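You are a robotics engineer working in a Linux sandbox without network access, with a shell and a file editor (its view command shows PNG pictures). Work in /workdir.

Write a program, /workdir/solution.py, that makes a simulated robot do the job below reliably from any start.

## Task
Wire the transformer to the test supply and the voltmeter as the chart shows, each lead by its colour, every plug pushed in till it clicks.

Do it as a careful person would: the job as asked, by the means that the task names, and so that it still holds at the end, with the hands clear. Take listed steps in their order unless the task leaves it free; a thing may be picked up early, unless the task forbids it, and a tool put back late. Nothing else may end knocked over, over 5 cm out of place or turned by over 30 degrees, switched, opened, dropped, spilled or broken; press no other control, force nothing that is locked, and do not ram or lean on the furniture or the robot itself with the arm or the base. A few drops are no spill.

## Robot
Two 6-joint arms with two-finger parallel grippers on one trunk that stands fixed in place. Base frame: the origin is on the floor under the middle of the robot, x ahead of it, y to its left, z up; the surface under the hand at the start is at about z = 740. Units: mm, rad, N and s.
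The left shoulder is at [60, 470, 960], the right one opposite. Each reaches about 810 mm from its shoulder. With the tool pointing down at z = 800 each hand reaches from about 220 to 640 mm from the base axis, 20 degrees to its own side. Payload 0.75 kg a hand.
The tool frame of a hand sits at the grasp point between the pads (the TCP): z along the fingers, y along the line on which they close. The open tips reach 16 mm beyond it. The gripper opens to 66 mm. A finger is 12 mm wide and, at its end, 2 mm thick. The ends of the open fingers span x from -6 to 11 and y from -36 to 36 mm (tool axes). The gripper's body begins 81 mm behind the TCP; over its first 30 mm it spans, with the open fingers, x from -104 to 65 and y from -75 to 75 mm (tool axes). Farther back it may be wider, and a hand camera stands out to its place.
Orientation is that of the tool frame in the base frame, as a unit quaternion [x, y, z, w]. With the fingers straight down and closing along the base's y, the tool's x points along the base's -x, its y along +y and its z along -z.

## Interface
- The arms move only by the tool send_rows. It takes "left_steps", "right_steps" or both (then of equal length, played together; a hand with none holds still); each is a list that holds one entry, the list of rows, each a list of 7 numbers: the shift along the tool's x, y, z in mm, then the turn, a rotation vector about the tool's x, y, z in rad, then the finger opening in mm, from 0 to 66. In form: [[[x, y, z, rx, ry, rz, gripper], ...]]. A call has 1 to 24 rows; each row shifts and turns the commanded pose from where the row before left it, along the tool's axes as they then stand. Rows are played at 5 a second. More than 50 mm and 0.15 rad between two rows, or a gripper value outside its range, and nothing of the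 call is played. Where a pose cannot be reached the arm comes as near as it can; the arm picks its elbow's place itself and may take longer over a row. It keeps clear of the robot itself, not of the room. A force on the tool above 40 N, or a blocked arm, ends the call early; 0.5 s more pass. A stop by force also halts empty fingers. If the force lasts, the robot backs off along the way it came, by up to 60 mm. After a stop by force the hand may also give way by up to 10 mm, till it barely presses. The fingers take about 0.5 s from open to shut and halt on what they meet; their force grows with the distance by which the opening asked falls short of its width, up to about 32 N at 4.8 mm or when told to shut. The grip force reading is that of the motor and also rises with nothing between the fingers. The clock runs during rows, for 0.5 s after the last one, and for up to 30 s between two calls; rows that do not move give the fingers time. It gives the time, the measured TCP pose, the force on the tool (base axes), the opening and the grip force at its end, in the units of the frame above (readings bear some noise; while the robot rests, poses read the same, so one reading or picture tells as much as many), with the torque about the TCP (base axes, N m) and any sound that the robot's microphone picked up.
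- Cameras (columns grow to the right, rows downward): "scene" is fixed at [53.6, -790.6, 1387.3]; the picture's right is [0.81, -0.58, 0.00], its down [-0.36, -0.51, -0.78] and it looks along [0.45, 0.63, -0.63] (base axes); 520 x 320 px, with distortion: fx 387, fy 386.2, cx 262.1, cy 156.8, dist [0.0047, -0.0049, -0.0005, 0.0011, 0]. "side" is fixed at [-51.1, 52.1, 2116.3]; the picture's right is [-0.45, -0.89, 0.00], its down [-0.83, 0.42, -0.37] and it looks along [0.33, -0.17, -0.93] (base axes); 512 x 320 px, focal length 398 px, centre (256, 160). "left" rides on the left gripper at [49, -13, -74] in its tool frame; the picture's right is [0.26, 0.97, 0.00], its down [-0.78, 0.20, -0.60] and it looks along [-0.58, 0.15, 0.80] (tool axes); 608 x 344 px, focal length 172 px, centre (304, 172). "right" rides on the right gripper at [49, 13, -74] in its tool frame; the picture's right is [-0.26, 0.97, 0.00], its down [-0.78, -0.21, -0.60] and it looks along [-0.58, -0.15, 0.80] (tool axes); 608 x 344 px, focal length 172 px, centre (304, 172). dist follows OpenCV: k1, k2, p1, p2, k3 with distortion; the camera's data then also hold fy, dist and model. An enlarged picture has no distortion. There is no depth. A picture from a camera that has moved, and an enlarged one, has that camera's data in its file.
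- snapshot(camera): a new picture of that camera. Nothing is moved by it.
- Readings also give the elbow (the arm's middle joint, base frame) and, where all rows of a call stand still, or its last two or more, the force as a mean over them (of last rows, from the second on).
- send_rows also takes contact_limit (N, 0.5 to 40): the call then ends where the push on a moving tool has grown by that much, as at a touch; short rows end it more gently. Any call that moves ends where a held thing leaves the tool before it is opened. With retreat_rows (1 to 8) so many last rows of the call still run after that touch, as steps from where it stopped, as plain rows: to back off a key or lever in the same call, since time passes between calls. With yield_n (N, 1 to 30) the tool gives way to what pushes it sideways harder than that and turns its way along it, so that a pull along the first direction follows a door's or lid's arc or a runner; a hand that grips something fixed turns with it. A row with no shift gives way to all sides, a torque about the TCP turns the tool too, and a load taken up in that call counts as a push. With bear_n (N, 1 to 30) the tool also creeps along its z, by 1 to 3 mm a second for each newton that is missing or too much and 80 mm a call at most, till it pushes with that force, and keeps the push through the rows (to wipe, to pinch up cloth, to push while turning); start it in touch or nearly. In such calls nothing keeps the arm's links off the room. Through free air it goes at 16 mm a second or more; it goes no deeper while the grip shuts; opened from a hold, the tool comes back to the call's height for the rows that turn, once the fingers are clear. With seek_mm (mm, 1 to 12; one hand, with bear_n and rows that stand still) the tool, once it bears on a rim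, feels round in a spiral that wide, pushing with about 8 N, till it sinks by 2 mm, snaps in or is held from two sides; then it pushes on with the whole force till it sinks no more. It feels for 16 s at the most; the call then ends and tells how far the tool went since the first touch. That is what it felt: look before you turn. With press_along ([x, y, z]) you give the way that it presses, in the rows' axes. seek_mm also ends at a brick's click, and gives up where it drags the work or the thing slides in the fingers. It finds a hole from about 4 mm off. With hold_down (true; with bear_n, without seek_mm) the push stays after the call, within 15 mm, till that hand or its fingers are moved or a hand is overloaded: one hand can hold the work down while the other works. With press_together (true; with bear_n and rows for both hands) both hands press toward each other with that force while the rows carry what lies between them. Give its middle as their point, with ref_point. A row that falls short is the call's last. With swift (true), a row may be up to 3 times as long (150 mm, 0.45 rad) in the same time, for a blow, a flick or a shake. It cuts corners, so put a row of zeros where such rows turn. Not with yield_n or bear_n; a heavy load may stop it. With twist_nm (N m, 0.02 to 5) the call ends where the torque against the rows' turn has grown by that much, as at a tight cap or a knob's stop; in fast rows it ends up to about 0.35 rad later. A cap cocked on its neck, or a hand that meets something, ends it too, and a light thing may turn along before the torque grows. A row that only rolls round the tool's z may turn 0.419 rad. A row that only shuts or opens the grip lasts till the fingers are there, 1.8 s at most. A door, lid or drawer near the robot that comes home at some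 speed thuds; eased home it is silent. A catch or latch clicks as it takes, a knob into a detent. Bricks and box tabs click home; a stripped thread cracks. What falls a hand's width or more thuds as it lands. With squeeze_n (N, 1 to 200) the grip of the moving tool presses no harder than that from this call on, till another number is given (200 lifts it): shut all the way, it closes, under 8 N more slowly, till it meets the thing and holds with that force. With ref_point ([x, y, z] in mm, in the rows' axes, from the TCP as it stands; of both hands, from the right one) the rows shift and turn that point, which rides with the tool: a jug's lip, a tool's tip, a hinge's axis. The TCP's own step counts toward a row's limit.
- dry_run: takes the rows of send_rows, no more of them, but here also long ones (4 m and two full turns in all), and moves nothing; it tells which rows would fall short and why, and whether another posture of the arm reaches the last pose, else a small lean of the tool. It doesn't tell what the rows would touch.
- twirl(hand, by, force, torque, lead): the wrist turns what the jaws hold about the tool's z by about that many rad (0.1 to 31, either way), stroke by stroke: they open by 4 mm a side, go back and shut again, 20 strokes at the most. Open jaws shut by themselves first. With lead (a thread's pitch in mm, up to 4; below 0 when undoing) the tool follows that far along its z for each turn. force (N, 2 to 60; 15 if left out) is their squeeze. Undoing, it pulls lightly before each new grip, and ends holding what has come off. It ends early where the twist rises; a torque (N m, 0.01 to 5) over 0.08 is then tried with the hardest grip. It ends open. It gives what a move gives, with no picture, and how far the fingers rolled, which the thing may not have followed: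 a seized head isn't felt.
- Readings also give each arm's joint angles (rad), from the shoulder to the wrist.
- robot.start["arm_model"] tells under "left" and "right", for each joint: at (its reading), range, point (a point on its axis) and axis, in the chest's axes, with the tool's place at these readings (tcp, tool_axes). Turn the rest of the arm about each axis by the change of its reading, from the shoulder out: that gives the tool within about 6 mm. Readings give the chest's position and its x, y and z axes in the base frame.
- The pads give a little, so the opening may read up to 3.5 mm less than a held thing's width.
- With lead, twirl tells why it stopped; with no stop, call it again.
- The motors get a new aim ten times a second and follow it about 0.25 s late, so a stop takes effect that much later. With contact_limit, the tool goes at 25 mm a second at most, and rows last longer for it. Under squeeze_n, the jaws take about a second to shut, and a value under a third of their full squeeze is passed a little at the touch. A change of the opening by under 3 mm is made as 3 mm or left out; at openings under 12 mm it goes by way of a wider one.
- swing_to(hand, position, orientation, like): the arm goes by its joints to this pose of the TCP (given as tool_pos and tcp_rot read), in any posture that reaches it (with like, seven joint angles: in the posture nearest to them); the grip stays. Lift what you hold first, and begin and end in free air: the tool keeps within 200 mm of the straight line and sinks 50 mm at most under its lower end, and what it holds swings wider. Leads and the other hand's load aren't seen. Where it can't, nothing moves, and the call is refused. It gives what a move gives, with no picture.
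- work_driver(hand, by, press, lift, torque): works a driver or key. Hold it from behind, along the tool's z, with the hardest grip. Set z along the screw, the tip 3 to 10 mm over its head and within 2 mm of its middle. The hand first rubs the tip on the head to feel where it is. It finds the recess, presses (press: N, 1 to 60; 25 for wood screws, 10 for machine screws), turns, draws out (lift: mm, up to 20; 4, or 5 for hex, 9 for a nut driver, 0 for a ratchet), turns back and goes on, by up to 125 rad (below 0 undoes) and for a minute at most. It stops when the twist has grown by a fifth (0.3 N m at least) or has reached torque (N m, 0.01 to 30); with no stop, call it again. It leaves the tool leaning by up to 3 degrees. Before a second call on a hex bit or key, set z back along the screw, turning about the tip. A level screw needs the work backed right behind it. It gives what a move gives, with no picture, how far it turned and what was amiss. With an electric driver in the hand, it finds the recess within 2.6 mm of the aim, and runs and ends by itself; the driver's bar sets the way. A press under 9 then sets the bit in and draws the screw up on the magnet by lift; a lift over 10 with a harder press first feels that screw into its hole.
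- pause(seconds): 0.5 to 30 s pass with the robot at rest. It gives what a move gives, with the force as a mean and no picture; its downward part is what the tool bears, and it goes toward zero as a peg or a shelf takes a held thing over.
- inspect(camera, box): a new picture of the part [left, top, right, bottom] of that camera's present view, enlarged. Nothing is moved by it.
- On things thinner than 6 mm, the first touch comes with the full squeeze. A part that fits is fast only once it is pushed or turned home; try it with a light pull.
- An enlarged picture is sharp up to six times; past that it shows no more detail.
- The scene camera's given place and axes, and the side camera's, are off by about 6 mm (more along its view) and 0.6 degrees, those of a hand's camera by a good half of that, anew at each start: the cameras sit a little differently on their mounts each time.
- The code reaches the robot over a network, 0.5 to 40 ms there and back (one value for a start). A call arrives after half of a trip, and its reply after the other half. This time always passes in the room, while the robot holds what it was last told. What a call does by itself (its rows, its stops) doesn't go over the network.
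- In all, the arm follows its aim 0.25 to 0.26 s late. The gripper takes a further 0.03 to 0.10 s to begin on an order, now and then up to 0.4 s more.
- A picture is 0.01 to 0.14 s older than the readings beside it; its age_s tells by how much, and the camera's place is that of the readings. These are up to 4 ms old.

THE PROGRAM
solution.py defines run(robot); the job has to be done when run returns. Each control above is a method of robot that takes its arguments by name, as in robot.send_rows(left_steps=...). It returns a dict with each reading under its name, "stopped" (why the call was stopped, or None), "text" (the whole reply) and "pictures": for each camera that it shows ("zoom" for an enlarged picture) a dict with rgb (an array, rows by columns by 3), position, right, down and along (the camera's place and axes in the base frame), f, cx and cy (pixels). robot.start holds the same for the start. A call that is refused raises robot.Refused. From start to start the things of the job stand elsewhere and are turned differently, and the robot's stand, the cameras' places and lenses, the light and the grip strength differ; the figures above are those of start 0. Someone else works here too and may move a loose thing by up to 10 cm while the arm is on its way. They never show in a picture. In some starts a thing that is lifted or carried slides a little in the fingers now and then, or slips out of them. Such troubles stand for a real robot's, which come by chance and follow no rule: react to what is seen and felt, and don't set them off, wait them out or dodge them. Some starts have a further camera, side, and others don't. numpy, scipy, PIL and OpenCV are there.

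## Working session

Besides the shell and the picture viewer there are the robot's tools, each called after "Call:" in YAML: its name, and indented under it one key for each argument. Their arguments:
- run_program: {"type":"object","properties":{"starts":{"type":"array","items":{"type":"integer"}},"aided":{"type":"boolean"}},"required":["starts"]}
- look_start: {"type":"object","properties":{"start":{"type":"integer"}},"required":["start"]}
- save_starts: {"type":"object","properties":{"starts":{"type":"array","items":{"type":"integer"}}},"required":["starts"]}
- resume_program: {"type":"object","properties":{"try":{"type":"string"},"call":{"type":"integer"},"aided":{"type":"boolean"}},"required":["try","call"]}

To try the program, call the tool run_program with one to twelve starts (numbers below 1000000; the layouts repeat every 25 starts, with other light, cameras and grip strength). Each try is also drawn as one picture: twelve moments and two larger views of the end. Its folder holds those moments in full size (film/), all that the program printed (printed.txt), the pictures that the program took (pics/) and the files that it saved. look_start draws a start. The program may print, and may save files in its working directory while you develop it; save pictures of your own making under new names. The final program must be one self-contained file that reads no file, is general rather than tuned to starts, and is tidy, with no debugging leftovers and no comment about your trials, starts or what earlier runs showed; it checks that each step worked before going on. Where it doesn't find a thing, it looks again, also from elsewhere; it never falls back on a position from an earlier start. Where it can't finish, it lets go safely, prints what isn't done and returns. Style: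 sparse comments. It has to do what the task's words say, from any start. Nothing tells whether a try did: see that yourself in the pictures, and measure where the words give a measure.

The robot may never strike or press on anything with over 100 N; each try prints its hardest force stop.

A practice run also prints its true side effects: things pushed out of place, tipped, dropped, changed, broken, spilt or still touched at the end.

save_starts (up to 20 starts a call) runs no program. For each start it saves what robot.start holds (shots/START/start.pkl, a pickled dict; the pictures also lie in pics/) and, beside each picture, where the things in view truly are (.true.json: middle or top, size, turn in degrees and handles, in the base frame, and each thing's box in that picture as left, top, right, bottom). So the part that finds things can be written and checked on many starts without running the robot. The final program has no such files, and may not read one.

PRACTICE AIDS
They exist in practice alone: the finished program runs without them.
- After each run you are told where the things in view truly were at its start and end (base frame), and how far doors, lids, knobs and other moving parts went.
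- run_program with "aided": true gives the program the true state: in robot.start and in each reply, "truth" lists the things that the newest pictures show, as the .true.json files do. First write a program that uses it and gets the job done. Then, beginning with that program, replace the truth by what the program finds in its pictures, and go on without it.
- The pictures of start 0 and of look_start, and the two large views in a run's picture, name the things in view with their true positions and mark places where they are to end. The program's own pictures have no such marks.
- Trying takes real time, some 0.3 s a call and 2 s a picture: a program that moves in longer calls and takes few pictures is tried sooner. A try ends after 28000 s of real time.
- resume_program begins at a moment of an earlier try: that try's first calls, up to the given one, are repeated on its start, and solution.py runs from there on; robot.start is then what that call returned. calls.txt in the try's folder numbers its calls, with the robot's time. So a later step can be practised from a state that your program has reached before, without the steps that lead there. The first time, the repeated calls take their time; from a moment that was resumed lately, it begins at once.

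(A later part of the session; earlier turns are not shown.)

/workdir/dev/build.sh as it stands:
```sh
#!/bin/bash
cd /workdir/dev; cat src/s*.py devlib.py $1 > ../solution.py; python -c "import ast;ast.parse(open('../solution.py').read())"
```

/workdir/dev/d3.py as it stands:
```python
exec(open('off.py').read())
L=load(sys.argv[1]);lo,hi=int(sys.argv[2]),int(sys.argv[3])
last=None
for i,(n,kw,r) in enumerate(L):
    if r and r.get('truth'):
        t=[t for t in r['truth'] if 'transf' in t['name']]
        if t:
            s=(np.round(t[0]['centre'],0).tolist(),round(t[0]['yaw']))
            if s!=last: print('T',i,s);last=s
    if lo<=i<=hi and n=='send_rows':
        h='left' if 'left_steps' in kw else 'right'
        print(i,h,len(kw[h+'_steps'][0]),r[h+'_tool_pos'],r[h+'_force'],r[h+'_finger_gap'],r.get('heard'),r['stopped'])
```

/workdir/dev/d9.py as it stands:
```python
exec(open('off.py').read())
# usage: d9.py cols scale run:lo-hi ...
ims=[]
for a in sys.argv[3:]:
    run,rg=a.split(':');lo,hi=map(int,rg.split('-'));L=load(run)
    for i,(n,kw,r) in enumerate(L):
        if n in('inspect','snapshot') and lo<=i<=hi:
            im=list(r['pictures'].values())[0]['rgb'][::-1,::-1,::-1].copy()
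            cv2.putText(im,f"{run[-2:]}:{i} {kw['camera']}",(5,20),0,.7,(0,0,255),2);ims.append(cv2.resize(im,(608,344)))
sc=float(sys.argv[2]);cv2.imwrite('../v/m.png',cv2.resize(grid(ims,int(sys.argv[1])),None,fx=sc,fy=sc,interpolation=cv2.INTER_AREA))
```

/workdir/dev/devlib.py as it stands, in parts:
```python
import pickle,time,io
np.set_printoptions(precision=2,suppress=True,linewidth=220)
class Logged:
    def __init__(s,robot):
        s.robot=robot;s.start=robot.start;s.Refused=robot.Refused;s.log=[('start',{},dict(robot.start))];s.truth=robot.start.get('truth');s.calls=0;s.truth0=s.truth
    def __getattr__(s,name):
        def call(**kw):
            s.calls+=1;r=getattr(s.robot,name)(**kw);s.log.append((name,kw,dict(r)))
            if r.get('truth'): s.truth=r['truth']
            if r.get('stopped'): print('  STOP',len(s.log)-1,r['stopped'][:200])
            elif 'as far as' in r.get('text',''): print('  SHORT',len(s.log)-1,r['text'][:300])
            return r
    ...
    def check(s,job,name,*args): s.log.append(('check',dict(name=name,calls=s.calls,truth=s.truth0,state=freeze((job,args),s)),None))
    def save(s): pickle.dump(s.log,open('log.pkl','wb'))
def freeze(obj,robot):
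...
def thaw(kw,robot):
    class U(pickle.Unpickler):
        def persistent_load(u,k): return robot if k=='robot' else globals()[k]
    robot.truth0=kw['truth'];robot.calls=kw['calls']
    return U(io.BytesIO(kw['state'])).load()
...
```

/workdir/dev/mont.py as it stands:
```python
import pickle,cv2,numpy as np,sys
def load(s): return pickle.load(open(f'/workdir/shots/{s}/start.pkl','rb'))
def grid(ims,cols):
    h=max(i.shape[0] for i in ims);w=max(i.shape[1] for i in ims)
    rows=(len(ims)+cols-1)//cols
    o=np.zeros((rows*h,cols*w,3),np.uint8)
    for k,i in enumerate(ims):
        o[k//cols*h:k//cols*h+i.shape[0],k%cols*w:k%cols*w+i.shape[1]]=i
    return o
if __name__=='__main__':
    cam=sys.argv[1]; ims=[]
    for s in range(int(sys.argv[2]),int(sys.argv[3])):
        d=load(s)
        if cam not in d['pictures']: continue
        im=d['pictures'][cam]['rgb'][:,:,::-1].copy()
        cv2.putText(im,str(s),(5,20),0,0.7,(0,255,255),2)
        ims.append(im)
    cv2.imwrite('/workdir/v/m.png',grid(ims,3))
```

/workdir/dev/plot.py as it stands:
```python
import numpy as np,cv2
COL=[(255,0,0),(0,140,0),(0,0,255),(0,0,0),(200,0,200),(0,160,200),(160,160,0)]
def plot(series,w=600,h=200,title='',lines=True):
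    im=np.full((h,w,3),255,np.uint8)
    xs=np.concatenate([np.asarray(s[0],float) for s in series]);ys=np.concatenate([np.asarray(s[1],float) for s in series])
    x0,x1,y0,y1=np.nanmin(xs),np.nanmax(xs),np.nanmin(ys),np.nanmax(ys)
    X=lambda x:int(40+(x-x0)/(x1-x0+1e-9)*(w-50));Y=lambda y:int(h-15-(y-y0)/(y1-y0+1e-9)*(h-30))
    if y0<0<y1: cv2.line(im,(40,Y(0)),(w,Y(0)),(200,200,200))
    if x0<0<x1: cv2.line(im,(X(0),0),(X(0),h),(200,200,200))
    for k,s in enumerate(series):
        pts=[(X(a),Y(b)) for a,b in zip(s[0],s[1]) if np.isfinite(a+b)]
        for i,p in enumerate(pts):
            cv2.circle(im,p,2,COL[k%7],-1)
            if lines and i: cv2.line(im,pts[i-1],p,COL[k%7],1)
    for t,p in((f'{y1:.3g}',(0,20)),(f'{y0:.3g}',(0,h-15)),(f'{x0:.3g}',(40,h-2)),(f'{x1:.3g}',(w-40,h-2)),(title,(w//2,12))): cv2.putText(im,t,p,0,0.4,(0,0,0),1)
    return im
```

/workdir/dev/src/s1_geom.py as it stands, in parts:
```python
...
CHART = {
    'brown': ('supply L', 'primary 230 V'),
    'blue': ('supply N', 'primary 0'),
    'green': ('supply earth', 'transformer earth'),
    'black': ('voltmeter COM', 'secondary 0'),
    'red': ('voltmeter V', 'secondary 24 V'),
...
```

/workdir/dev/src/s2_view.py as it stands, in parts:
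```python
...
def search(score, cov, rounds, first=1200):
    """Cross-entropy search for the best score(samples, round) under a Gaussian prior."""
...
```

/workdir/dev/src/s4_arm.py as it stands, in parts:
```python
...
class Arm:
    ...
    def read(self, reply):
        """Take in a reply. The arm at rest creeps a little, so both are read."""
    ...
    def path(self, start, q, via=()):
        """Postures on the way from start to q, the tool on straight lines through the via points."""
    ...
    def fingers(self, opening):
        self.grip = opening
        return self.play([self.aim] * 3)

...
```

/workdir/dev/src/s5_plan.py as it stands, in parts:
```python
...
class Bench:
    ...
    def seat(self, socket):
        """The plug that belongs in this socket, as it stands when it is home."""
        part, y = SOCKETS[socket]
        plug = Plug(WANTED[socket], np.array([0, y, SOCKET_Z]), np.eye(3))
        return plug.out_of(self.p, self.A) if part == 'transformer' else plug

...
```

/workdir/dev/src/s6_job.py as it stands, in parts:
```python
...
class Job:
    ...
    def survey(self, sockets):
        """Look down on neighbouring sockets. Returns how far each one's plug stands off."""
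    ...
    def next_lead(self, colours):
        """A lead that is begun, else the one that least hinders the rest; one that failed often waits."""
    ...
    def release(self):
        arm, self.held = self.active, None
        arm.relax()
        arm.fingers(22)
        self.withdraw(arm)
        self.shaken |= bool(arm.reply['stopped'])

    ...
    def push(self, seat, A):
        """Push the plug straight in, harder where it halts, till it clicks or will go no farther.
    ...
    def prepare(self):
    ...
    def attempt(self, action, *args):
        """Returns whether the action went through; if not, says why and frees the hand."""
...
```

```bash
cd /workdir/dev; grep -v '^\s*$' ../runs/033_start224/printed.txt | sed -n 1,200p | grep -n -A60 '^brown' | head -75 | cut -c1-700; ls ../runs/033_start224/pics | grep png | tr '\n' ' '; dmesg 2>/dev/null | tail -5
```

```text
19:brown [-103.  193.    7.] 18 c0.0 -> supply L ('left', 30, 0) t 53.9 90
20-  see brown [-103.1  192.8    6.2] 18 0.98 0.99 c0.0  92
21-  down 0 [ 0.7 -0.1  0.6] [-7.4  8.6  6.5]
22-  held [32.6 -0.4 30.1] ax 30.1 -0.5 0.67 0.80  103
23-  held [33.4 -0.6 28.8] ax 26.5 -0.7 0.69 0.94  107
24-  sight right True 165 165 [ 0.8  0.5 -0.4]
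25-  held [33.7 -0.4 30.8] ax 30.2 -0.7 0.50 0.92  112
26-  sight left True 192 192 [ 0.4 -0.2  0.1]
27-  held [32.7  0.  30.4] ax 30.2 -0.3 0.66 0.86  114
28-  sight right True 183 184 [ 0.7  1.  -0.8]
29-  held [32.7  0.  30.7] ax 29.9 -0.3 0.53 0.94  119
30-  near [-2.9 -0.8 -0.6] [ 0.3 -0.1]
31-  near [-0.8 -0.8  0.8] [-0.6  0.2]
32-  push False [-28.9  -6.8   1.9] 190 0:-0.6,-1.2,0.6,21 1:-0.5,-1.4,0.6,12 3:0.3,1.9,0.0,7 3:1.7,1.1,-0.5,19 3:3.3,1.6,-0.6,12 3:4.4,1.5,0.0,9 3:5.3,1.3,0.3,17 4:5.5,1.3,0.3,18 5:5.9,1.5,0.5,17 6:7.0,1.7,0.3,19 6:8.2,1.4,0.3,20 6:8.6,1.4,0.3,10 7:8.9,1.5,0.4,8 9:9.1,1.9,0.1,16 10:9.2,1.9,0.3,13 12:9.3,1.9,0.4,19 13:9.4,2.0,0.3,18 15:9.4,2.0,0.2,23 16:9.6,2.2,0.5,17 18:9.7,2.0,0.5,24 19:10.0,2.0,0.5,21 21:10.5,2.1,0.2,24 21:10.9,2.1,0.3,27 23:10.9,2.1,0.3,35 24:11.6,2.3,-0.2,29 25:11.8,2.4,0.1,23 26:11.9,2.2,0.1,29 28:12.0,2.2,0.2,30 29:12.1,2.3,-0.0,27 31:12.0,2.8,-0.1,29 32:12.1,2.5,0.1,32 34:12.2,2.6,0.3,30 35:12.5,3.2,0.1,30 
33-  sight right True 139 142 [ 0.8  0.8 -0.8]
34-  held [34.3  0.  32.8] ax 32.2 -0.3 0.56 0.49  192
35-setback: the plug did not click into supply L
36-  at 196
37-  transformer 373 376
38-  transformer at [ 0.55 -1.43  0.  ] 0.0
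39-  sight left True 134 136 [ 0.5 -0.6  0.2]
40-  stand supply L [-0.9  0.2 -0.4] 1.00 0.98  204
41-  sight left True 146 150 [-0.2  0.1  0.2]
42-  stand supply L [-1.1 -0.1 -0.3] 1.00 1.00  207
43-  push False [-31.8  -3.3  -3.5] 263 0:12.3,0.1,-0.3,10 2:12.2,0.4,-0.4,12 3:12.3,0.4,-0.2,10 4:12.5,0.3,-0.0,8 6:12.5,0.5,-0.1,9 8:12.7,0.6,-0.2,11 9:12.9,0.6,-0.1,10 10:13.0,0.5,0.0,13 12:13.2,0.8,-0.2,18 13:13.5,1.3,-0.3,18 15:14.1,1.5,0.3,13 15:14.2,1.1,0.3,20 17:14.2,1.3,0.2,19 18:14.2,1.4,0.2,19 20:14.3,1.3,0.3,22 21:14.3,1.3,0.4,20 23:14.3,1.5,0.3,25 24:14.3,1.7,0.2,28 26:14.5,1.6,0.4,29 27:14.5,1.6,0.5,32 29:14.5,1.7,0.1,31 30:14.5,1.9,0.0,31 32:14.5,2.0,0.2,32 33:14.7,2.1,0.5,29 35:14.8,1.9,0.0,32 
44-setback: the plug did not click into supply L
45-  at 267
46-  transformer 376 376
47-  transformer at [-0.59 -1.58  0.  ] -0.1
48-  sight left True 137 137 [ 0.6 -0.7 -0.3]
49-  stand supply L [ 0.6 -0.1 -0.3] 1.00 0.95  274
50-  sight left True 144 147 [-0.3  0.4  1.2]
51-  stand supply L [ 0.3  0.1 -0.2] 1.00 1.00  277
52-  push False [-32.5  -5.2  -1.3] 333 0:13.8,0.2,-0.3,9 2:13.8,0.5,-0.5,11 3:13.5,0.6,-0.1,9 4:13.8,0.6,0.2,9 6:13.8,0.7,-0.0,10 7:13.9,0.8,-0.4,10 9:13.9,1.0,0.1,12 10:14.1,0.9,0.1,11 12:14.1,0.9,-0.4,11 13:14.0,1.2,-0.5,16 15:14.1,1.3,-0.2,14 16:14.1,1.2,-0.0,16 18:14.2,1.3,-0.3,20 19:14.3,1.5,-0.5,20 21:14.1,1.5,-0.2,19 22:14.2,1.4,0.1,22 24:14.3,1.9,0.1,25 25:14.4,1.7,-0.1,29 27:14.4,1.6,-0.1,26 28:14.4,1.8,0.1,28 30:14.3,1.9,-0.0,29 31:14.4,2.1,-0.0,33 33:14.4,2.0,0.1,34 34:14.9,1.9,0.6,30 35:15.1,1.7,0.3,33 
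53-setback: the plug did not click into supply L
54-  at 337
55-  transformer 374 376
56-  transformer at [-0.49 -2.29  0.  ] -0.1
57-  sight left True 136 136 [ 0.5 -0.5 -0. ]
58-  stand supply L [ 0.6  0.  -0.3] 1.00 1.00  344
59-  sight left True 146 150 [-0.3  0.2  0.4]
60-  stand supply L [ 0.4 -0.1 -0.2] 1.00 1.00  347
61-  push False [-23.   -9.8  -6. ] 403 0:13.9,0.2,-0.3,11 1:13.7,0.4,-0.4,10 3:13.7,0.3,-0.3,10 4:14.1,0.2,-0.2,9 6:14.1,0.4,-0.4,9 7:14.0,0.8,-0.3,10 9:14.1,0.8,-0.2,11 10:14.0,0.8,0.0,10 12:14.2,0.9,-0.0,11 13:14.1,1.1,-0.1,15 15:14.1,1.1,-0.0,15 16:14.1,1.1,0.1,16 18:13.9,1.0,-0.1,19 19:13.9,1.2,-0.1,19 21:14.0,1.4,0.0,17 22:14.2,1.3,0.3,17 24:14.1,1.5,0.1,18 25:14.1,1.7,0.1,26 27:14.0,1.6,0.1,27 28:14.1,1.6,0.2,28 30:14.2,1.7,0.2,28 31:14.2,1.9,0.3,29 33:14.2,1.8,0.3,31 34:14.3,1.6,0.5,30 36:14.4,2.0,0.4,26 
62-setback: the plug did not click into supply L
63-  at 407
64-  transformer 371 376
65-  transformer at [-1.24 -3.54  0.  ] -0.2
66-  sight left True 134 136 [ 0.4 -0.4 -0.1]
67-  stand supply L [ 0.5  0.1 -0.3] 1.00 0.95  414
68-  sight left True 147 148 [-0.2  0.2  0.4]
69-  stand supply L [ 0.4  0.1 -0.2] 1.00 1.00  417
70-  push False [-34.5  -2.4  -4.8] 473 0:13.7,0.3,-0.4,6 2:13.4,0.4,-0.4,6 3:13.6,0.7,-0.1,8 4:13.7,0.7,0.4,10 6:13.7,0.8,-0.0,8 8:13.8,0.8,-0.1,12 9:14.0,0.7,0.1,10 10:13.9,0.7,0.1,15 12:14.0,0.8,0.0,12 14:14.0,1.0,0.0,15 15:14.1,1.0,0.2,14 16:14.1,1.0,0.3,18 18:14.2,1.0,0.1,17 20:14.5,1.4,0.0,20 21:14.6,1.7,0.1,21 22:14.7,1.5,0.2,24 24:14.7,1.5,0.1,29 25:14.7,1.9,0.0,29 27:14.6,1.9,0.3,36 28:14.9,1.7,0.4,28 30:14.8,1.8,0.1,35 31:14.6,1.9,0.1,29 33:14.6,1.8,0.2,34 34:14.8,2.0,0.4,27 36:14.8,1.8,0.2,35 
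71-setback: the plug did not click into supply L
72-  at 477
73-  transformer 375 376
74-  transformer at [-1.17 -3.24  0.  ] -0.2
75-  sight left True 135 136 [ 0.4 -0.6 -0.2]
76-  stand supply L [ 0.6 -0.  -0.3] 1.00 0.95  484
77-  sight left True 148 149 [-0.4  0.3  0.5]
78-  stand supply L [ 0.4 -0.1 -0.2] 1.00 1.00  487
79-  push False [-31.9  -4.2  -0.7] 543 0:13.8,0.3,-0.3,9 2:13.7,0.4,-0.2,9 3:13.7,0.4,0.0,3 4:14.0,0.3,0.1,5 6:14.0,0.4,-0.1,7 7:14.0,0.7,-0.0,11 9:13.9,0.7,-0.0,11 10:14.1,0.6,0.3,10 12:14.3,0.8,0.3,13 13:14.2,1.1,-0.0,14 15:14.2,1.3,0.2,15 16:14.2,1.1,0.2,17 18:14.3,1.3,0.2,22 19:14.4,1.5,0.1,21 21:14.3,1.3,0.0,26 22:14.5,1.4,0.2,27 24:14.6,1.5,0.1,28 25:14.5,1.6,-0.1,30 27:14.7,1.6,0.1,25 28:14.8,1.3,0.2,32 30:14.6,1.5,0.0,35 31:14.7,2.0,-0.0,30 33:14.8,1.7,0.1,28 34:14.9,1.4,0.3,29 36:14.9,2.0,0.1,32 
000_left.png 000_right.png 000_scene.png 000_side.png 005_right.png 006_zoom.png 008_right.png 009_zoom.png 012_right.png 013_zoom.png 015_right.png 016_zoom.png 019_right.png 020_zoom.png 022_right.png 023_zoom.png 025_right.png 026_zoom.png 027_zoom.png 028_zoom.png 029_zoom.png 030_zoom.png 031_zoom.png 032_zoom.png 033_zoom.png 034_zoom.png 037_right.png 041_left.png 043_left.png 044_zoom.png 047_left.png 048_zoom.png 050_left.png 051_zoom.png 053_left.png 054_zoom.png 057_left.png 058_zoom.png 060_left.png 061_zoom.png 063_left.png 064_zoom.png 065_zoom.png 068_left.png 069_zoom.png 070_zoom.png 071_zoom.png 073_left.png 074_zoom.png 076_zoom.png 088_zoom.png 092_zoom.png 096_zoom.png 097_zoom.png 101_zoom.png 144_zoom.png 152_zoom.png 154_zoom.png 156_zoom.png 196_zoom.png 199_zoom.png 201_zoom.png 240_zoom.png 242_zoom.png 245_zoom.png 283_zoom.png 286_zoom.png 288_zoom.png 326_zoom.png 328_zoom.png 330_zoom.png 369_zoom.png 372_right.png 373_zoom.png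 374_zoom.png 376_zoom.png 387_zoom.png 390_zoom.png 393_zoom.png 394_zoom.png 399_zoom.png 404_zoom.png 405_zoom.png 408_zoom.png 449_right.png 450_zoom.png 453_zoom.png 464_zoom.png 467_zoom.png 470_zoom.png 471_zoom.png 475_zoom.png 503_left.png 504_zoom.png 505_zoom.png 507_zoom.png 518_zoom.png 521_zoom.png 524_zoom.png 525_zoom.png 529_zoom.png 560_left.png 561_zoom.png 563_zoom.png 573_zoom.png 576_zoom.png 580_zoom.png 
```

```bash
cd /workdir/dev; cat off.py; cat rp.py; grep -h "stand " ../runs/033_start106/printed.txt | cut -c1-60; grep -n -i "click\|snap" ../runs/033_start106/calls.txt | head -3; head -3 ../runs/033_start106/calls.txt | cut -c1-200
```

```text
import glob,pickle,sys,time
for f in sorted(glob.glob('/workdir/dev/src/s*.py')): exec(compile(open(f).read(),f,'exec'))
from mont import grid
from plot import plot
np.set_printoptions(precision=2,suppress=True,linewidth=220)
def load(run): return pickle.load(open(f'/workdir/runs/{run}/log.pkl','rb'))
class Fake:
    def __init__(s,L): s.start=L[0][2]
def lags(run):
    L=load(run);A={h:Arm(Fake(L),h) for h in('left','right')};cmd={h:None for h in A};out=[]
    for i,(n,kw,r) in enumerate(L):
        if n=='swing_to': h=kw['hand'];cmd[h]=(np.array(kw['position']),Rotation.from_quat(kw['orientation']).as_matrix());dq=None
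        elif n=='send_rows':
            h='left' if 'left_steps' in kw else 'right'
            if cmd[h] is None: A[h].read(r);continue
            p,R=cmd[h];hist=[(p,R)]
            for row in kw[h+'_steps'][0]: p=p+R@row[:3];R=R@rot(np.array(row[3:6]));hist.append((p,R))
            cmd[h]=(p,R)
        else: continue
        a=A[h];a.cal[:]=0;q0=a.q.copy();a.read(r)
        if r['stopped'] or 'as far' in r['text']: cmd[h]=None;continue
        aim=a.nearest(*cmd[h])
        if aim is None: continue
        out.append((i,n,h,a.q.copy(),a.q-q0,aim-a.q,np.array(r[h+'_force'])))
    return out
exec(open('off.py').read())
exec(open('devlib.py').read())
class End(Exception): pass
class Replay:
    class Refused(Exception): pass
    def __init__(s,L,i): s.L=L;s.i=i;s.start=L[0][2];s.stop=10**9
    def __getattr__(s,name):
        def call(**kw):
            s.i+=1
            while s.L[s.i][2] is None: s.i+=1
            if s.L[s.i][0]!=name or s.i>s.stop: raise End(f'{s.i} {name} vs {s.L[s.i][0]}')
            return s.L[s.i][2]
        return call
def at(run,i):
    L=load(run);rp=Replay(L,i);r=Logged(rp);r.log+=[None]*i
    job,args=thaw(L[i][1],r)
    return job,args,rp,L
def draw_map(job,extra=()):
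    im=np.full(MAP_POINTS.shape[:2]+(3,),220,np.uint8)
    C=dict(brown=(20,70,140),blue=(255,60,0),green=(0,170,0),black=(0,0,0),red=(0,0,255))
    for c,m in job.cords.items(): im[m]=C[c]
    im=cv2.resize(im,None,fx=2,fy=2,interpolation=0)
    px=lambda P:(int((P[1]-MAP_Y)/MAP_STEP*2),int((P[0]-MAP_X)/MAP_STEP*2))
    for lo,hi in job.boxes(): cv2.rectangle(im,px(lo),px(hi),(120,120,120),1)
    for c,ps in job.loose.items():
        for p in ps: cv2.arrowedLine(im,px(p.at(-30)),px(p.at(13)),(255,0,255),1)
    for P in extra: cv2.circle(im,px(P),3,(0,200,255),-1)
    return im[:480,250:1450][::-1,::-1].copy()
  stand voltmeter V [-0.2 -0.1  0.1] 1.00 0.93  990
  stand voltmeter COM [-0.   0.2 -0.1] 1.00 1.00  991
  stand secondary 24 V [-0.2  0.3  0.5] 1.00 1.00  994
  stand secondary 0 [-0.2 -0.3  0.1] 1.00 0.93  995
  stand primary 230 V [-1.   0.2 -0.3] 0.88 0.88  999
  stand primary 0 [-0.2 -0.1  0.3] 1.00 0.94  1000
  stand transformer earth [-0.9  0.1 -0.1] 1.00 0.76  1001
  stand supply earth [-1.  -0.2 -0.1] 0.98 1.00  1004
  stand supply N [-0.5  0.1  0.2] 1.00 1.00  1005
  stand supply L [-0.8 -0.1  0.1] 1.00 0.96  1006
4:4 9.0 s snapshot
7:7 11.5 s snapshot
10:10 14.6 s snapshot
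1 3.0 s swing_to
2 6.2 s swing_to
3 9.0 s send_rows
```

```bash
cd /workdir/dev; python - <<'E'
s=open('devlib.py').read()
s=s.replace("import pickle,time,io\n","""import pickle,time,io,zlib
class Tape:
    def __init__(s): s.n=0;s.f=open('log.bin','wb')
    def __len__(s): return s.n
    def append(s,e):
        s.n+=1;pickle.dump(zlib.compress(pickle.dumps(e),1),s.f);s.f.flush()
""")
s=s.replace("s.log=[('start',{},dict(robot.start))];","s.log=[] if 'OFFLINE' in globals() else Tape();s.log.append(('start',{},dict(robot.start)));")
s=s.replace("    def save(s): pickle.dump(s.log,open('log.pkl','wb'))","    def save(s): pass")
s=s.replace("            if r.get('stopped'):","            if r.get('heard') and r['heard']!='snap' or r.get('heard') and name!='send_rows': print('  HEARD',len(s.log)-1,name,r['heard'])\n            if r.get('stopped'):")
s=s.replace("r['text'][:300])","r['text'][:12].replace('\\n',' '))")
open('devlib.py','w').write(s)
s=open('off.py').read()
s=s.replace("def load(run): return pickle.load(open(f'/workdir/runs/{run}/log.pkl','rb'))","""OFFLINE=True
def load(run):
    import os,zlib
    if os.path.exists(f'/workdir/runs/{run}/log.pkl'): return pickle.load(open(f'/workdir/runs/{run}/log.pkl','rb'))
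    L=[];f=open(f'/workdir/runs/{run}/log.bin','rb')
    try:
        while 1: L.append(pickle.loads(zlib.decompress(pickle.load(f))))
    except (EOFError,pickle.UnpicklingError): return L""")
open('off.py','w').write(s)
E
cat > exp13.py <<'E'
def main(r):
    job=Job(r);job.prepare()
    for k in range(2):
        job.tries['brown']+=1
        job.attempt(job.step,job.next_lead(list(CHART)))
E
./build.sh exp13.py
```

```text
(no output)
```

Call:
run_program:
  starts: [224]

```text
start 224: the program ran to its end; ended at 174 s after 189 calls; force stops 4, the hardest at 40 N; side effects: none; picture: runs/034_start224/film.png
truly, at the start (base frame, mm): brown lead middle [327.0, 73.0, 743.0]; brown plug middle [417.0, 140.0, 746.0], turned -72.0 degrees; brown plug middle [439.0, 71.0, 746.0], turned -72.0 degrees; blue lead middle [394.0, 247.0, 743.0]; blue plug middle [479.0, 320.0, 746.0], turned -68.0 degrees; blue plug middle [506.0, 253.0, 746.0], turned -68.0 degrees; green lead middle [353.0, -70.0, 743.0]; green plug middle [437.0, 4.0, 746.0], turned -68.0 degrees; green plug middle [464.0, -62.0, 746.0], turned -68.0 degrees; black lead middle [330.0, -318.0, 743.0]; black plug middle [442.0, -313.0, 746.0], turned -107.0 degrees; black plug middle [422.0, -382.0, 746.0], turned -107.0 degrees; red lead middle [312.0, -203.0, 743.0]; red plug middle [412.0, -151.0, 746.0], turned -81.0 degrees; red plug middle [423.0, -222.0, 746.0], turned -81.0 degrees; rewound transformer middle [587.0, -50.0, 792.0], turned -90.0 degrees
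truly, at the end (base frame, mm): brown lead middle [414.0, 93.0, 769.0]; brown plug middle [507.0, 203.0, 788.0], turned -89.0 degrees; brown plug middle [501.0, -22.0, 788.0], turned -93.0 degrees; blue lead middle [394.0, 247.0, 743.0]; blue plug middle [479.0, 320.0, 746.0], turned -68.0 degrees; blue plug middle [506.0, 253.0, 746.0], turned -68.0 degrees; green lead middle [353.0, -70.0, 743.0]; green plug middle [437.0, 4.0, 746.0], turned -68.0 degrees; green plug middle [464.0, -62.0, 746.0], turned -68.0 degrees; black lead middle [330.0, -318.0, 743.0]; black plug middle [442.0, -313.0, 746.0], turned -107.0 degrees; black plug middle [422.0, -382.0, 746.0], turned -107.0 degrees; red lead middle [312.0, -203.0, 743.0]; red plug middle [412.0, -151.0, 746.0], turned -81.0 degrees; red plug middle [423.0, -222.0, 746.0], turned -81.0 degrees; rewound transformer middle [581.0, -46.0, 792.0], turned -93.0 degrees
```

```bash
cd /workdir/dev; grep -v '^\s*$' ../runs/034_start224/printed.txt | sed -n '19,200p' | cut -c1-900
```

```text
  see brown [-103.2  192.9    5.6] 18 0.98 1.00 c0.0  90
  down 0 [ 0.9 -0.6 -0.1] [-7.4  9.7  6. ]
  held [32.6 -0.3 29.4] ax 29.8 -0.1 0.66 0.86  101
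  held [33.4 -0.4 28.3] ax 26.1 -0.4 0.68 0.95  105
  sight right True 118 120 [ 0.7 -0.4 -0.6]
  held [34.3 -0.2 30.3] ax 29.7 -0.3 0.43 0.93  110
  sight left True 192 192 [ 0.6 -0.3  0.3]
  held [32.9  0.1 29.8] ax 29.7 -0.1 0.63 0.83  112
  sight right True 120 123 [ 0.7  0.6 -0.8]
  held [33.2  0.2 29.3] ax 29.5 -0.1 0.46 0.95  117
  near [-2.9 -1.6 -0.1] [-0.3 -0.2]
  near [-2.9  0.3 -1.7] [ 0.1 -0.2]
  near [-0.5 -0.1 -0.4] [-0.4  0.1]
  push True [-19.9   2.1   2.7] 165 0:0.2,0.7,-0.3,13 1:1.1,1.1,-0.5,12 1:1.7,1.2,-0.4,15 2:2.2,1.3,-0.5,20 2:2.5,1.4,-0.4,15 4:3.1,1.4,-0.0,18 4:3.4,1.5,0.1,13 6:3.5,1.5,0.2,16 7:3.5,1.6,0.0,15 9:4.4,2.1,0.6,12 9:6.5,1.9,0.9,18 9:7.3,1.9,0.5,22 9:7.9,2.0,0.6,23 10:8.8,1.8,0.4,11 10:9.0,1.8,0.4,17 12:9.2,1.8,0.4,16 13:9.4,2.1,0.4,23 15:9.7,2.3,0.2,22 16:10.6,1.9,0.4,19 16:11.5,2.0,0.5,19 16:12.4,2.2,0.4,20 
  see brown [-78.6 131.    6.9] -29 1.00 0.84 c0.0  175
brown [-79. 131.   7.] -29 c0.0 -> primary 230 V ('left', 30, 8) t 108.0 176
  see brown [-78.5 130.6   6.2] -29 0.91 0.82 c0.0  178
  down 0 [ 1.3 -0.5  0.5] [-6.4  8.   6.7]
  held [31.2 -1.3 29. ] ax 30.0 -1.8 0.68 0.62  189
  held [31.8 -0.9 28.5] ax 26.5 -1.5 0.66 0.87  193
  sight right True 363 372 [-0.8  0.1  0.8]
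  held [32.  -0.8 29.6] ax 30.2 -1.4 0.47 0.95  198
  sight left True 283 283 [-0.  -0.3  0.6]
  held [31.2 -0.4 29.3] ax 30.1 -1.0 0.59 0.93  200
  sight right True 380 389 [0.4 0.4 0. ]
  held [31.4 -0.4 29.8] ax 30.3 -1.0 0.24 0.86  205
  near [-3.5  1.4 -1.7] [ 0.1 -0.1]
  near [-2.2  0.2 -0.6] [ 0.2 -0.1]
  STOP 274 stopped in row 1 (left hand): the force on the tool passed its limit at 40 N (the readings are from after the stop); the commanded pose is now the measured one
  push False [  5.9 -10.5  -0.6] 276 0:-0.6,-0.3,1.0,10 0:-1.0,-1.4,-0.8,17 2:0.8,1.2,-1.3,15 2:2.1,1.8,-0.6,19 2:3.5,1.3,-0.8,25 2:3.7,1.6,-0.7,18 3:3.9,1.9,-0.2,9 4:4.9,1.8,0.0,19 4:4.9,2.0,-0.2,20 6:5.1,2.7,-0.1,12 7:5.8,2.8,0.9,17 8:7.8,2.5,0.8,8 8:8.1,2.8,0.4,9 9:8.6,2.9,0.3,12 10:9.3,3.2,0.5,10 11:9.5,3.0,0.3,21 12:9.6,3.1,0.5,15 14:9.7,3.3,0.4,16 15:9.8,3.2,0.4,23 17:9.9,3.1,0.4,33 18:10.5,3.0,0.2,21 19:10.8,3.0,0.1,18 20:10.8,3.0,0.1,26 22:11.2,3.2,0.2,24 23:11.2,3.2,0.1,27 25:11.4,3.5,0.0,24 26:11.5,3.5,0.2,26 28:11.6,3.3,0.1,38 29:12.1,3.8,0.2,25 30:12.2,3.6,0.2,28 32:12.0,3.5,0.2,34 33:12.4,3.8,0.2,27 34:12.1,1.8,0.7,12 
  sight right True 197 198 [0.  0.2 0.4]
  held [30.6 -0.3 31. ] ax 32.1 -1.0 0.12 0.74  278
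  STOP 279 stopped in row 3 (left hand): the force on the tool passed its limit at 40 N (the readings are from after the stop); the commanded pose is now the measured one
setback: the lead or the hand caught on something
  at 280
  STOP 281 stopped in row 5 (left hand): the force on the tool passed its limit at 40 N (the readings are from after the stop); the commanded pose is now the measured one
  STOP 282 stopped in row 3 (left hand): the force on the tool passed its limit at 40 N (the readings are from after the stop); the commanded pose is now the measured one
```

```bash
cd /workdir/dev; python d3.py 034_start224 255 300; python - <<'E'
exec(open('off.py').read())
L=load('034_start224')
for i,(n,k,r) in enumerate(L):
    if r and (r.get('heard') or 'heard' in r.get('text','')): print(i,n,r.get('heard'),r['text'][-200:] if i>200 else '')
print(L[274][2]['text'])
E
cat ../runs/03[013]*/printed.txt | grep "stand supply L" | awk -F'[][]' '{print $2}' | awk '{printf "%s ",$1}'; python d9.py 3 0.7 034_start224:160-290
```

```text
256 left 1 [482.2, -32.9, 804.2] [-23.2, 6.6, -1.5] 11.8 None None
258 left 1 [482.3, -32.7, 804.1] [-26.5, 3.7, 2.4] 11.8 None None
260 left 1 [482.5, -32.5, 804.0] [-23.8, 0.4, 1.2] 11.8 None None
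262 left 1 [482.6, -32.5, 804.1] [-26.1, 1.3, -0.8] 11.8 None None
264 left 1 [482.7, -32.6, 804.1] [-35.2, 14.8, -1.4] 11.8 None None
266 left 1 [483.1, -32.4, 804.1] [-24.7, -5.3, -0.9] 11.8 None None
268 left 1 [483.2, -32.4, 804.0] [-26.8, -6.5, -0.8] 11.8 None None
270 left 1 [483.2, -32.3, 804.2] [-33.2, 5.0, -5.5] 11.8 None None
272 left 1 [483.4, -32.4, 804.1] [-27.3, -1.3, -0.4] 11.8 None None
274 left 1 [483.1, -34.0, 804.5] [5.9, -10.5, -0.6] 11.8 None stopped in row 1 (left hand): the force on the tool passed its limit at 40 N (the readings are from after the stop); the commanded pose is now the measured one
276 left 1 [483.3, -33.8, 804.7] [2.3, -3.7, -7.4] 11.8 None None
279 left 6 [481.9, -32.6, 804.2] [-6.1, 10.0, -2.3] 11.8 None stopped in row 3 (left hand): the force on the tool passed its limit at 40 N (the readings are from after the stop); the commanded pose is now the measured one
280 right 19 [288.5, -395.9, 999.1] [1.3, 1.8, -10.0] 66.1 None None
281 left 12 [476.0, -26.7, 808.1] [1.8, -4.8, 2.4] 11.4 None stopped in row 5 (left hand): the force on the tool passed its limit at 40 N (the readings are from after the stop); the commanded pose is now the measured one
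282 left 4 [476.8, -27.1, 807.1] [0.3, -0.7, 0.5] 11.8 None stopped in row 3 (left hand): the force on the tool passed its limit at 40 N (the readings are from after the stop); the commanded pose is now the measured one
283 left 1 [477.0, -26.8, 808.3] [-0.6, -1.4, -5.0] 11.8 None None
284 left 3 [477.5, -29.2, 810.0] [4.9, -7.6, -5.5] 21.7 None None
285 left 6 [443.8, -10.5, 875.8] [11.5, -15.0, -6.4] 21.7 None None
163 send_rows snap 
time: 161.7
left_tool_pos: [483.1, -34.0, 804.5]
left_tcp_rot: [0.933, 0.047, 0.264, 0.242]
left_force: [5.9, -10.5, -0.6]
left_moment: [0.29, 0.14, 0.23]
left_finger_gap: 11.8
left_grasp_force: 33.3
left_joint angles: [0.918, 0.88, 0.0, 1.225, -0.456, 0.351, -1.749]
left_elbow: [223.1, 256.0, 1105.0]
right_tool_pos: [482.1, -194.9, 802.8]
right_tcp_rot: [0.897, 0.033, 0.41, -0.162]
right_force: [1.5, 0.7, 1.8]
right_moment: [-0.07, 0.41, 0.04]
right_finger_gap: 66.1
right_grasp_force: 0.0
right_joint angles: [0.653, 0.534, 0.0, 2.105, -2.683, 0.44, 0.065]
right_elbow: [221.8, -345.9, 1188.2]
left joints allow a turn about the tool's z of: [1.222, -4.712]
chest position: [-0.2, -0.2, 960.0]
chest axes: [[1.0, 0.0001, 0.0001], [-0.0001, 1.0, 0.0], [-0.0001, 0.0, 1.0]]
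stops so far: 1, the hardest at 40 N
stopped in row 1 (left hand): the force on the tool passed its limit at 40 N (the readings are from after the stop); the commanded pose is now the measured one
0.1 -0.5 -0.1 0.1 -0.6 -1. -0.7 -0.8 -0.4 -1.1 -0.5 -0.9 -0.8 -0.5 -0.8 -1.5 -0.9 -1.1 0.6 0.3 0.6 0.4 0.5 0.4 0.6 0.4 -0.1 0.1 -0.4 -0.7 -1.1 -1.1 
```

View /workdir/v/m.png

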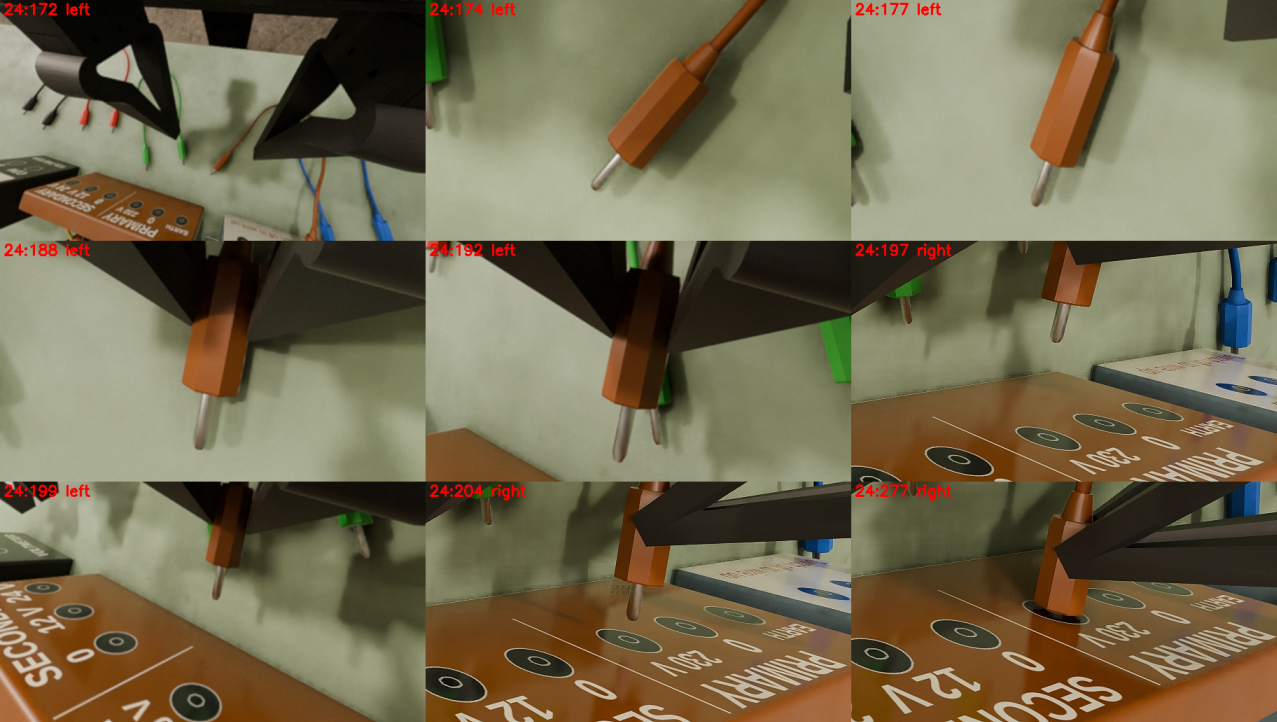

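```bash
cd /workdir/dev; python - <<'E'
import glob,re,numpy as np
for f in sorted(glob.glob('../runs/0[23][0-9]_*/printed.txt')):
    if f<'../runs/027': continue
    out=[];side=''
    for l in open(f):
        m=re.search(r"-> .*\('(left|right)'",l)
        if m: side=m[1][0]
        m=re.match(r'  push (\w+) \[.*?\] (\d+) (.*?) ?(E.*)?$',l.rstrip())
        if m and m[3]:
            t=m[3].split();F,r=t[-1].split(':');d,y,z,_=map(float,r.split(','))
            out.append(f"{side}{F}{'' if m[1]=='True' else '!'}/{y:+.0f}")
    print(f[8:].split('/')[0].ljust(15),' '.join(out))
E
```

```text
027_start25     r21/-0 l24/-1 l11/-1 l9/-0 l9/-1 r11/+0 r16/+0 r13/+0 r14/+0 r11/+0
027_start32     r13/+0 l12/-0 l12/-1 l16/-1 l13/-0 l34/-1 r4/+1 r17/-0 r12/+2 r15/+0
027_start33     l13/-1 l6/-1 l24/-1 l24/-0 l25/-1 l19/-1 r24/-1 r15/-1 r18/-0 r30/-1
027_start40     l9/-0 l12/-1 l13/-1 l15/-1 l17/-0 l22/-1 r12/+0 r10/-0 r19/-0 r32/-0
027_start44     l19/-1 l20/-1 r17/-1 l19/-2 r17/-1 r22/-1 l13/-1 l12/-1 r18/-2 r14/-1
027_start46     r9/+1 l16/-1 l20/-1 l21/-2 l12/-1 l19/-1 r11/+0 r6/+1 r19/+1 r12/+0
028_start27     l12/+1 l17/+1 l12/+0 l13/+1 l11/+1 l9/+1 r20/-1 r16/+0 r9/+0 r11/+0
028_start35     l18/-0 l11/-0 l17/-1 l13/-0 r20/-1 l12/-1 r20/-1 r7/+0 r23/-0 r20/-1
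028_start36     r12/+1 l12/-1 l20/-1 r19/+1 l12/-0 r14/+1 r10/+1 r15/+1 r17/+1
028_start39     r20/-1 r13/-1 r10/-1 l24/-1 l15/-1 l18/-1 l23/-0 l19/-0 r9/-2 r18/-2
028_start41     r17/+2 l13/+0 r12/+1 l17/-1 l21/+0 r18/+3 r14/+2 r8/+1 r14/+1 r13/+1
028_start43     l19/+1 l12/+1 l11/+1 l14/+2 l14/+1 l12/+1 r14/+2 r15/+2 r16/+1 r21/+1
028_start47     l16/-1 l11/-1 l10/-1 l11/-1 l8/-1 l8/-1 r15/-1 r11/-0 r13/-0 r21/-1
028_start56     l8/-0 l7/-0 l18/-0 l13/-0 l20/-0 l19/-1 r21/-2 r27/-2 r15/-2 r31/-3
029_start38     l11/-1 l15/+0 r10/+1 l21/-1 r18/+1 r12/+0 r14/+1 r9/+1 r9/+0 r14/+1
029_start45     l19/-0 l9/+0 r21/-1 r35!/-1 r17/-0 r13/-0 l13/-1 r10/-1 r15/-1 r16/-1 r12/-0
029_start50     l9/-1 l22/+0 r15/-0 r27/+2 l13/-0 l10/-0 r14/+0 r7/+0 r11/+1 r8/+1
029_start51     l10/+0 l15/+0 l21/+0 l21/+0 l13/+1 l12/+1 r13/+1 r12/+2 r8/+2 r8/+2
029_start61     l14/+1 l14/+2 r7/-0 l24/+0 l13/+1 r15/-1 r24/-0 r17/-1 r11/+0 r16/-1
029_start66     r16/+1 l14/+0 r14/-0 l18/-0 l22/+0 l15/+1 r18/+0 r12/+0 r28/+0 r16/-0
030_start30     l14/-1 l10/-0 l12/-1 l7/-1 l11/-1 l23/-1 r16/-1 r21/-1 r19/-0 r19/-1
030_start34     l19/+1 l18/+2 l15/+0 l19/+0 l8/+0 l14/+1 r7/+2 r13/+1 r6/+2 r5/+1
030_start37     l19/-0 l16/-0 l20/+1 l13/+0 l20/+1 l22/+0 r19/+0 r16/+1 r15/+0 r11/+1
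030_start42     l16/+1 l11/+1 l21/+1 l18/+1 l9/+0 l10/+1 r10/-0 r17/+1 r14/+0 r18/+0
030_start48     l16/+1 l18/+1 r14/+2 l8/+0 l15/-0 l19/-0 r11/+2 r16/+1 r11/+2 r19/+2
030_start53     l13/+1 l21/+1 l13/+2 l28/+2 l22/+2 l10/+1 r19/+1 r15/-0 r19/-0 r11/+0
031_start10019  l18/+1 l12/+1 r11/-0 l10/+1 r16/+0 r15/+0 r12/-0 l17/+0 r13/-0 r20/-0
031_start1002   l13/+1 l19/+1 l12/+1 l8/+0 l18/+1 l7/+1 r20/-0 r12/+0 r12/-0 r21/-1
031_start11022  l13/+0 l21/-1 l16/-0 l15/-0 l15/-1 l15/+0
031_start12024  l14/+1 l19/+1 l19/+1 l22/+2 l12/+1 l12/+2 r20/-0 r8/-1 r11/-1 r13/-1
031_start2004   r10/+1 l12/-1 l16/-0 l26/+1 r13/+1 r9/+0 l24/+0
031_start3006   l17/-1 l9/-1 l8/-1 l7/-1 l15/-1
031_start4007   l20/+1 l14/+2 l19/+0 l12/+1 l22/+2 r22/-1 r24/-0 r22/-0 r30/-1
031_start5008   l19/+0 l12/-0 l19/-0 l17/+0 l10/-0 l18/+0 r13/+1 r16/+1 r16/+1 r12/+1
031_start6010   r10/+0 l11/+1 l19/+0 l19/+0 l10/+1 l18/+1 r12/+0 r8/+0 r14/+1 r8/-0
031_start7014   r17/-1 l25/-2 l15/-1 l11/-1 l13/-1 l14/-1 r16/-1 r14/-1 r15/-1 r22/-1
031_start8015   l13/-0 l16/-1 l18/-2 l9/-1 l18/-2 l24/-1 r11/+0 r19/+1 r10/+1 r15/+1
031_start9018   l20/-1 l14/-0 l26/-1 l30/+0 l12/-2 l18/-1 r9/+1 r15/+0 r15/+0 r11/+0
032_start4007   l27/+2
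033_start106    l19/-0 l10/+0 l18/-1 l11/-1 l10/-0 l17/+0 r19/-2 r24/-2 r18/-2 r17/-2
033_start123    l12/+1 l15/+1 l32/+2 l23/+2 l25/+1 l27/+1 r11/+0 r11/+0 r14/+1 r22/+1
033_start207    l12/-1 l8/-1 l14/-0 l6/-1 l15/-2 l14/-1 r15/-1
033_start224    l35!/+3 l35!/+2 l35!/+2 l36!/+2 l36!/+2 l36!/+2 r33/+3 l11/+1 l14/+2
033_start311    r16/-1 l13/-2 l10/-2 r19/-1 l16/-1 l19/-0 r8/-1 r15/-1 r11/-0 r15/-1
033_start322    l23/+1 l11/+1 l14/+0 l8/+0 l18/-0 l13/+1 r17/-1
033_start413    l16/+0 l17/+0 r12/+0 r21/+0 l12/+0 l21/+0 r33/-2 r12/+0 r14/+0 r15/-0
033_start515    l17/-1 l13/-1 l15/-1 l13/-1 l19/-0 l7/-1 r6/+1 r11/+2 r7/+2 r14/+1
033_start619    r20/+1 r14/+0 l11/+0 l19/+1 l19/-0 l22/+0 l14/+0 r22/+0 r24/+0 l15/-1
033_start710    r16/-0 l12/+0 l15/+1 l10/+0 l9/+1 l15/+1 r20/-0
033_start817    l7/+1 l12/+1 l19/+1 l14/+2 l17/+1 l18/+1 r18/-0 r10/-1 r35!/+0 r21/-0 r13/-1
033_start920    l15/+0 l25/+1 l25/+1 l28/+1 r12/+0 r17/+0 r16/+1 r10/+0 r15/+1 r15/+1
034_start224    l16/+2 l34!/+2
```

```bash
cd /workdir/dev; cat exp12.py; cat exp11.py | head -40; python - <<'E'
exec(open('off.py').read())
L=load('034_start224')
c=0
for i,(n,k,r) in enumerate(L):
    if r is not None and i: c+=1
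    if n=='check': print(i,k['name'],k['calls'])
    if i in(274,276,277): print('log',i,'call',c)
E
ls exp*.py | xargs grep -l bear_n; grep -n bear_n exp*.py old/* | cut -c1-220 | head
```

```text
def main(r):
    L=pickle.load(open('/workdir/runs/031_start4007/log.pkl','rb'))
    job,args=thaw(L[613][1],r);del L
    for k in range(8):
        if job.open_sockets('brown'): job.attempt(job.step,'brown')
def main(r):
    L=pickle.load(open('/workdir/runs/024_start24/log.pkl','rb'))
    job,args=thaw(L[369][1],r)
    for k in range(4):
        if job.open_sockets('green'): job.attempt(job.step,'green')
73 step 57
108 insert 82
122 push 92
169 step 117
196 insert 138
209 push 147
log 274 call 180
log 276 call 181
log 277 call 182
exp6.py
exp6.py:86:            a.play([a.aim]*3,bear_n=25,seek_mm=3,press_along=list(map(float,held.axis)));show(' seek')grep: old/src_023: Is a directory
grep: old/src_024: Is a directory
```

```bash
cd /workdir/dev; cat >> devlib.py <<'E'
def entry(run,i):
    f=open(f'/workdir/runs/{run}/log.bin','rb')
    for _ in range(i): pickle.load(f)
    return pickle.loads(zlib.decompress(pickle.load(f)))
def true_plug(r,job,seat,cam):
    T=r.snapshot(camera=cam)['truth'];tr=[t for t in T if 'transf' in t['name']];c=[t for t in T if t['name']==seat.colour+' plug']
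    o=np.array(tr[0]['centre']) if tr else None
    t=min(c,key=lambda t:abs(t['centre'][1]-(o[1]-3.5+seat.p[1])))
    return 'plug %s yaw %.1f tilt %.1f | tr %s %.1f'%((np.array(t['centre'])-o+[68,3.5-seat.p[1],4]).round(2),t['yaw'],t['tilt'],o.round(1),tr[0]['yaw'])
E
cat > exp13.py <<'E'
def main(r):
    job,(seat,A)=thaw(entry('034_start224',209)[1],r)
    note=r.note
    def n2(kind,**kw):
        note(kind,**kw)
        if kind=='push': print('%.0f'%kw['force'],kw['tip'].round(1),kw['F'],job.active.reply['left_moment'],job.active.reply.get('heard'),true_plug(r,job,seat,'right'))
    r.note=n2
    print([t for t in r.snapshot(camera='right')['truth'] if 'brown plug' in t['name'] or 'transf' in t['name']])
    ok=job.push(seat,A)
    print(true_plug(r,job,seat,'right'))
    job.active.fingers(22);print(true_plug(r,job,seat,'right'))
    job.release()
    if not ok:
        job.attempt(job.step,'brown')
    print(job.survey(['supply L']),job.survey(['primary 230 V']))
    print([(t['centre'],t['yaw'],t['tilt']) for t in r.snapshot(camera='scene')['truth'] if 'brown plug' in t['name'] or 'transf' in t['name']])
E
./build.sh exp13.py
```

```text
(no output)
```

Call:
resume_program:
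  try: "034_start224"
  call: 147
  aided: true

```text
start 224: the program ran to its end; ended at 171 s after 60 calls; force stops 0; side effects: none; picture: runs/035_start224/film.png
truly, at the start (base frame, mm): brown lead middle [327.0, 73.0, 743.0]; brown plug middle [417.0, 140.0, 746.0], turned -72.0 degrees; brown plug middle [439.0, 71.0, 746.0], turned -72.0 degrees; blue lead middle [394.0, 247.0, 743.0]; blue plug middle [479.0, 320.0, 746.0], turned -68.0 degrees; blue plug middle [506.0, 253.0, 746.0], turned -68.0 degrees; green lead middle [353.0, -70.0, 743.0]; green plug middle [437.0, 4.0, 746.0], turned -68.0 degrees; green plug middle [464.0, -62.0, 746.0], turned -68.0 degrees; black lead middle [330.0, -318.0, 743.0]; black plug middle [442.0, -313.0, 746.0], turned -107.0 degrees; black plug middle [422.0, -382.0, 746.0], turned -107.0 degrees; red lead middle [312.0, -203.0, 743.0]; red plug middle [412.0, -151.0, 746.0], turned -81.0 degrees; red plug middle [423.0, -222.0, 746.0], turned -81.0 degrees; rewound transformer middle [587.0, -50.0, 792.0], turned -90.0 degrees
truly, at the end (base frame, mm): brown lead middle [418.0, 88.0, 770.0]; brown plug middle [507.0, 203.0, 788.0], turned -89.0 degrees; brown plug middle [506.0, -30.0, 788.0], turned -91.0 degrees; blue lead middle [394.0, 247.0, 743.0]; blue plug middle [479.0, 320.0, 746.0], turned -68.0 degrees; blue plug middle [506.0, 253.0, 746.0], turned -68.0 degrees; green lead middle [353.0, -70.0, 743.0]; green plug middle [437.0, 4.0, 746.0], turned -68.0 degrees; green plug middle [464.0, -62.0, 746.0], turned -68.0 degrees; black lead middle [330.0, -318.0, 743.0]; black plug middle [442.0, -313.0, 746.0], turned -107.0 degrees; black plug middle [422.0,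 -382.0, 746.0], turned -107.0 degrees; red lead middle [312.0, -203.0, 743.0]; red plug middle [412.0, -151.0, 746.0], turned -81.0 degrees; red plug middle [423.0, -222.0, 746.0], turned -81.0 degrees; rewound transformer middle [587.0, -50.0, 792.0], turned -90.0 degrees
```

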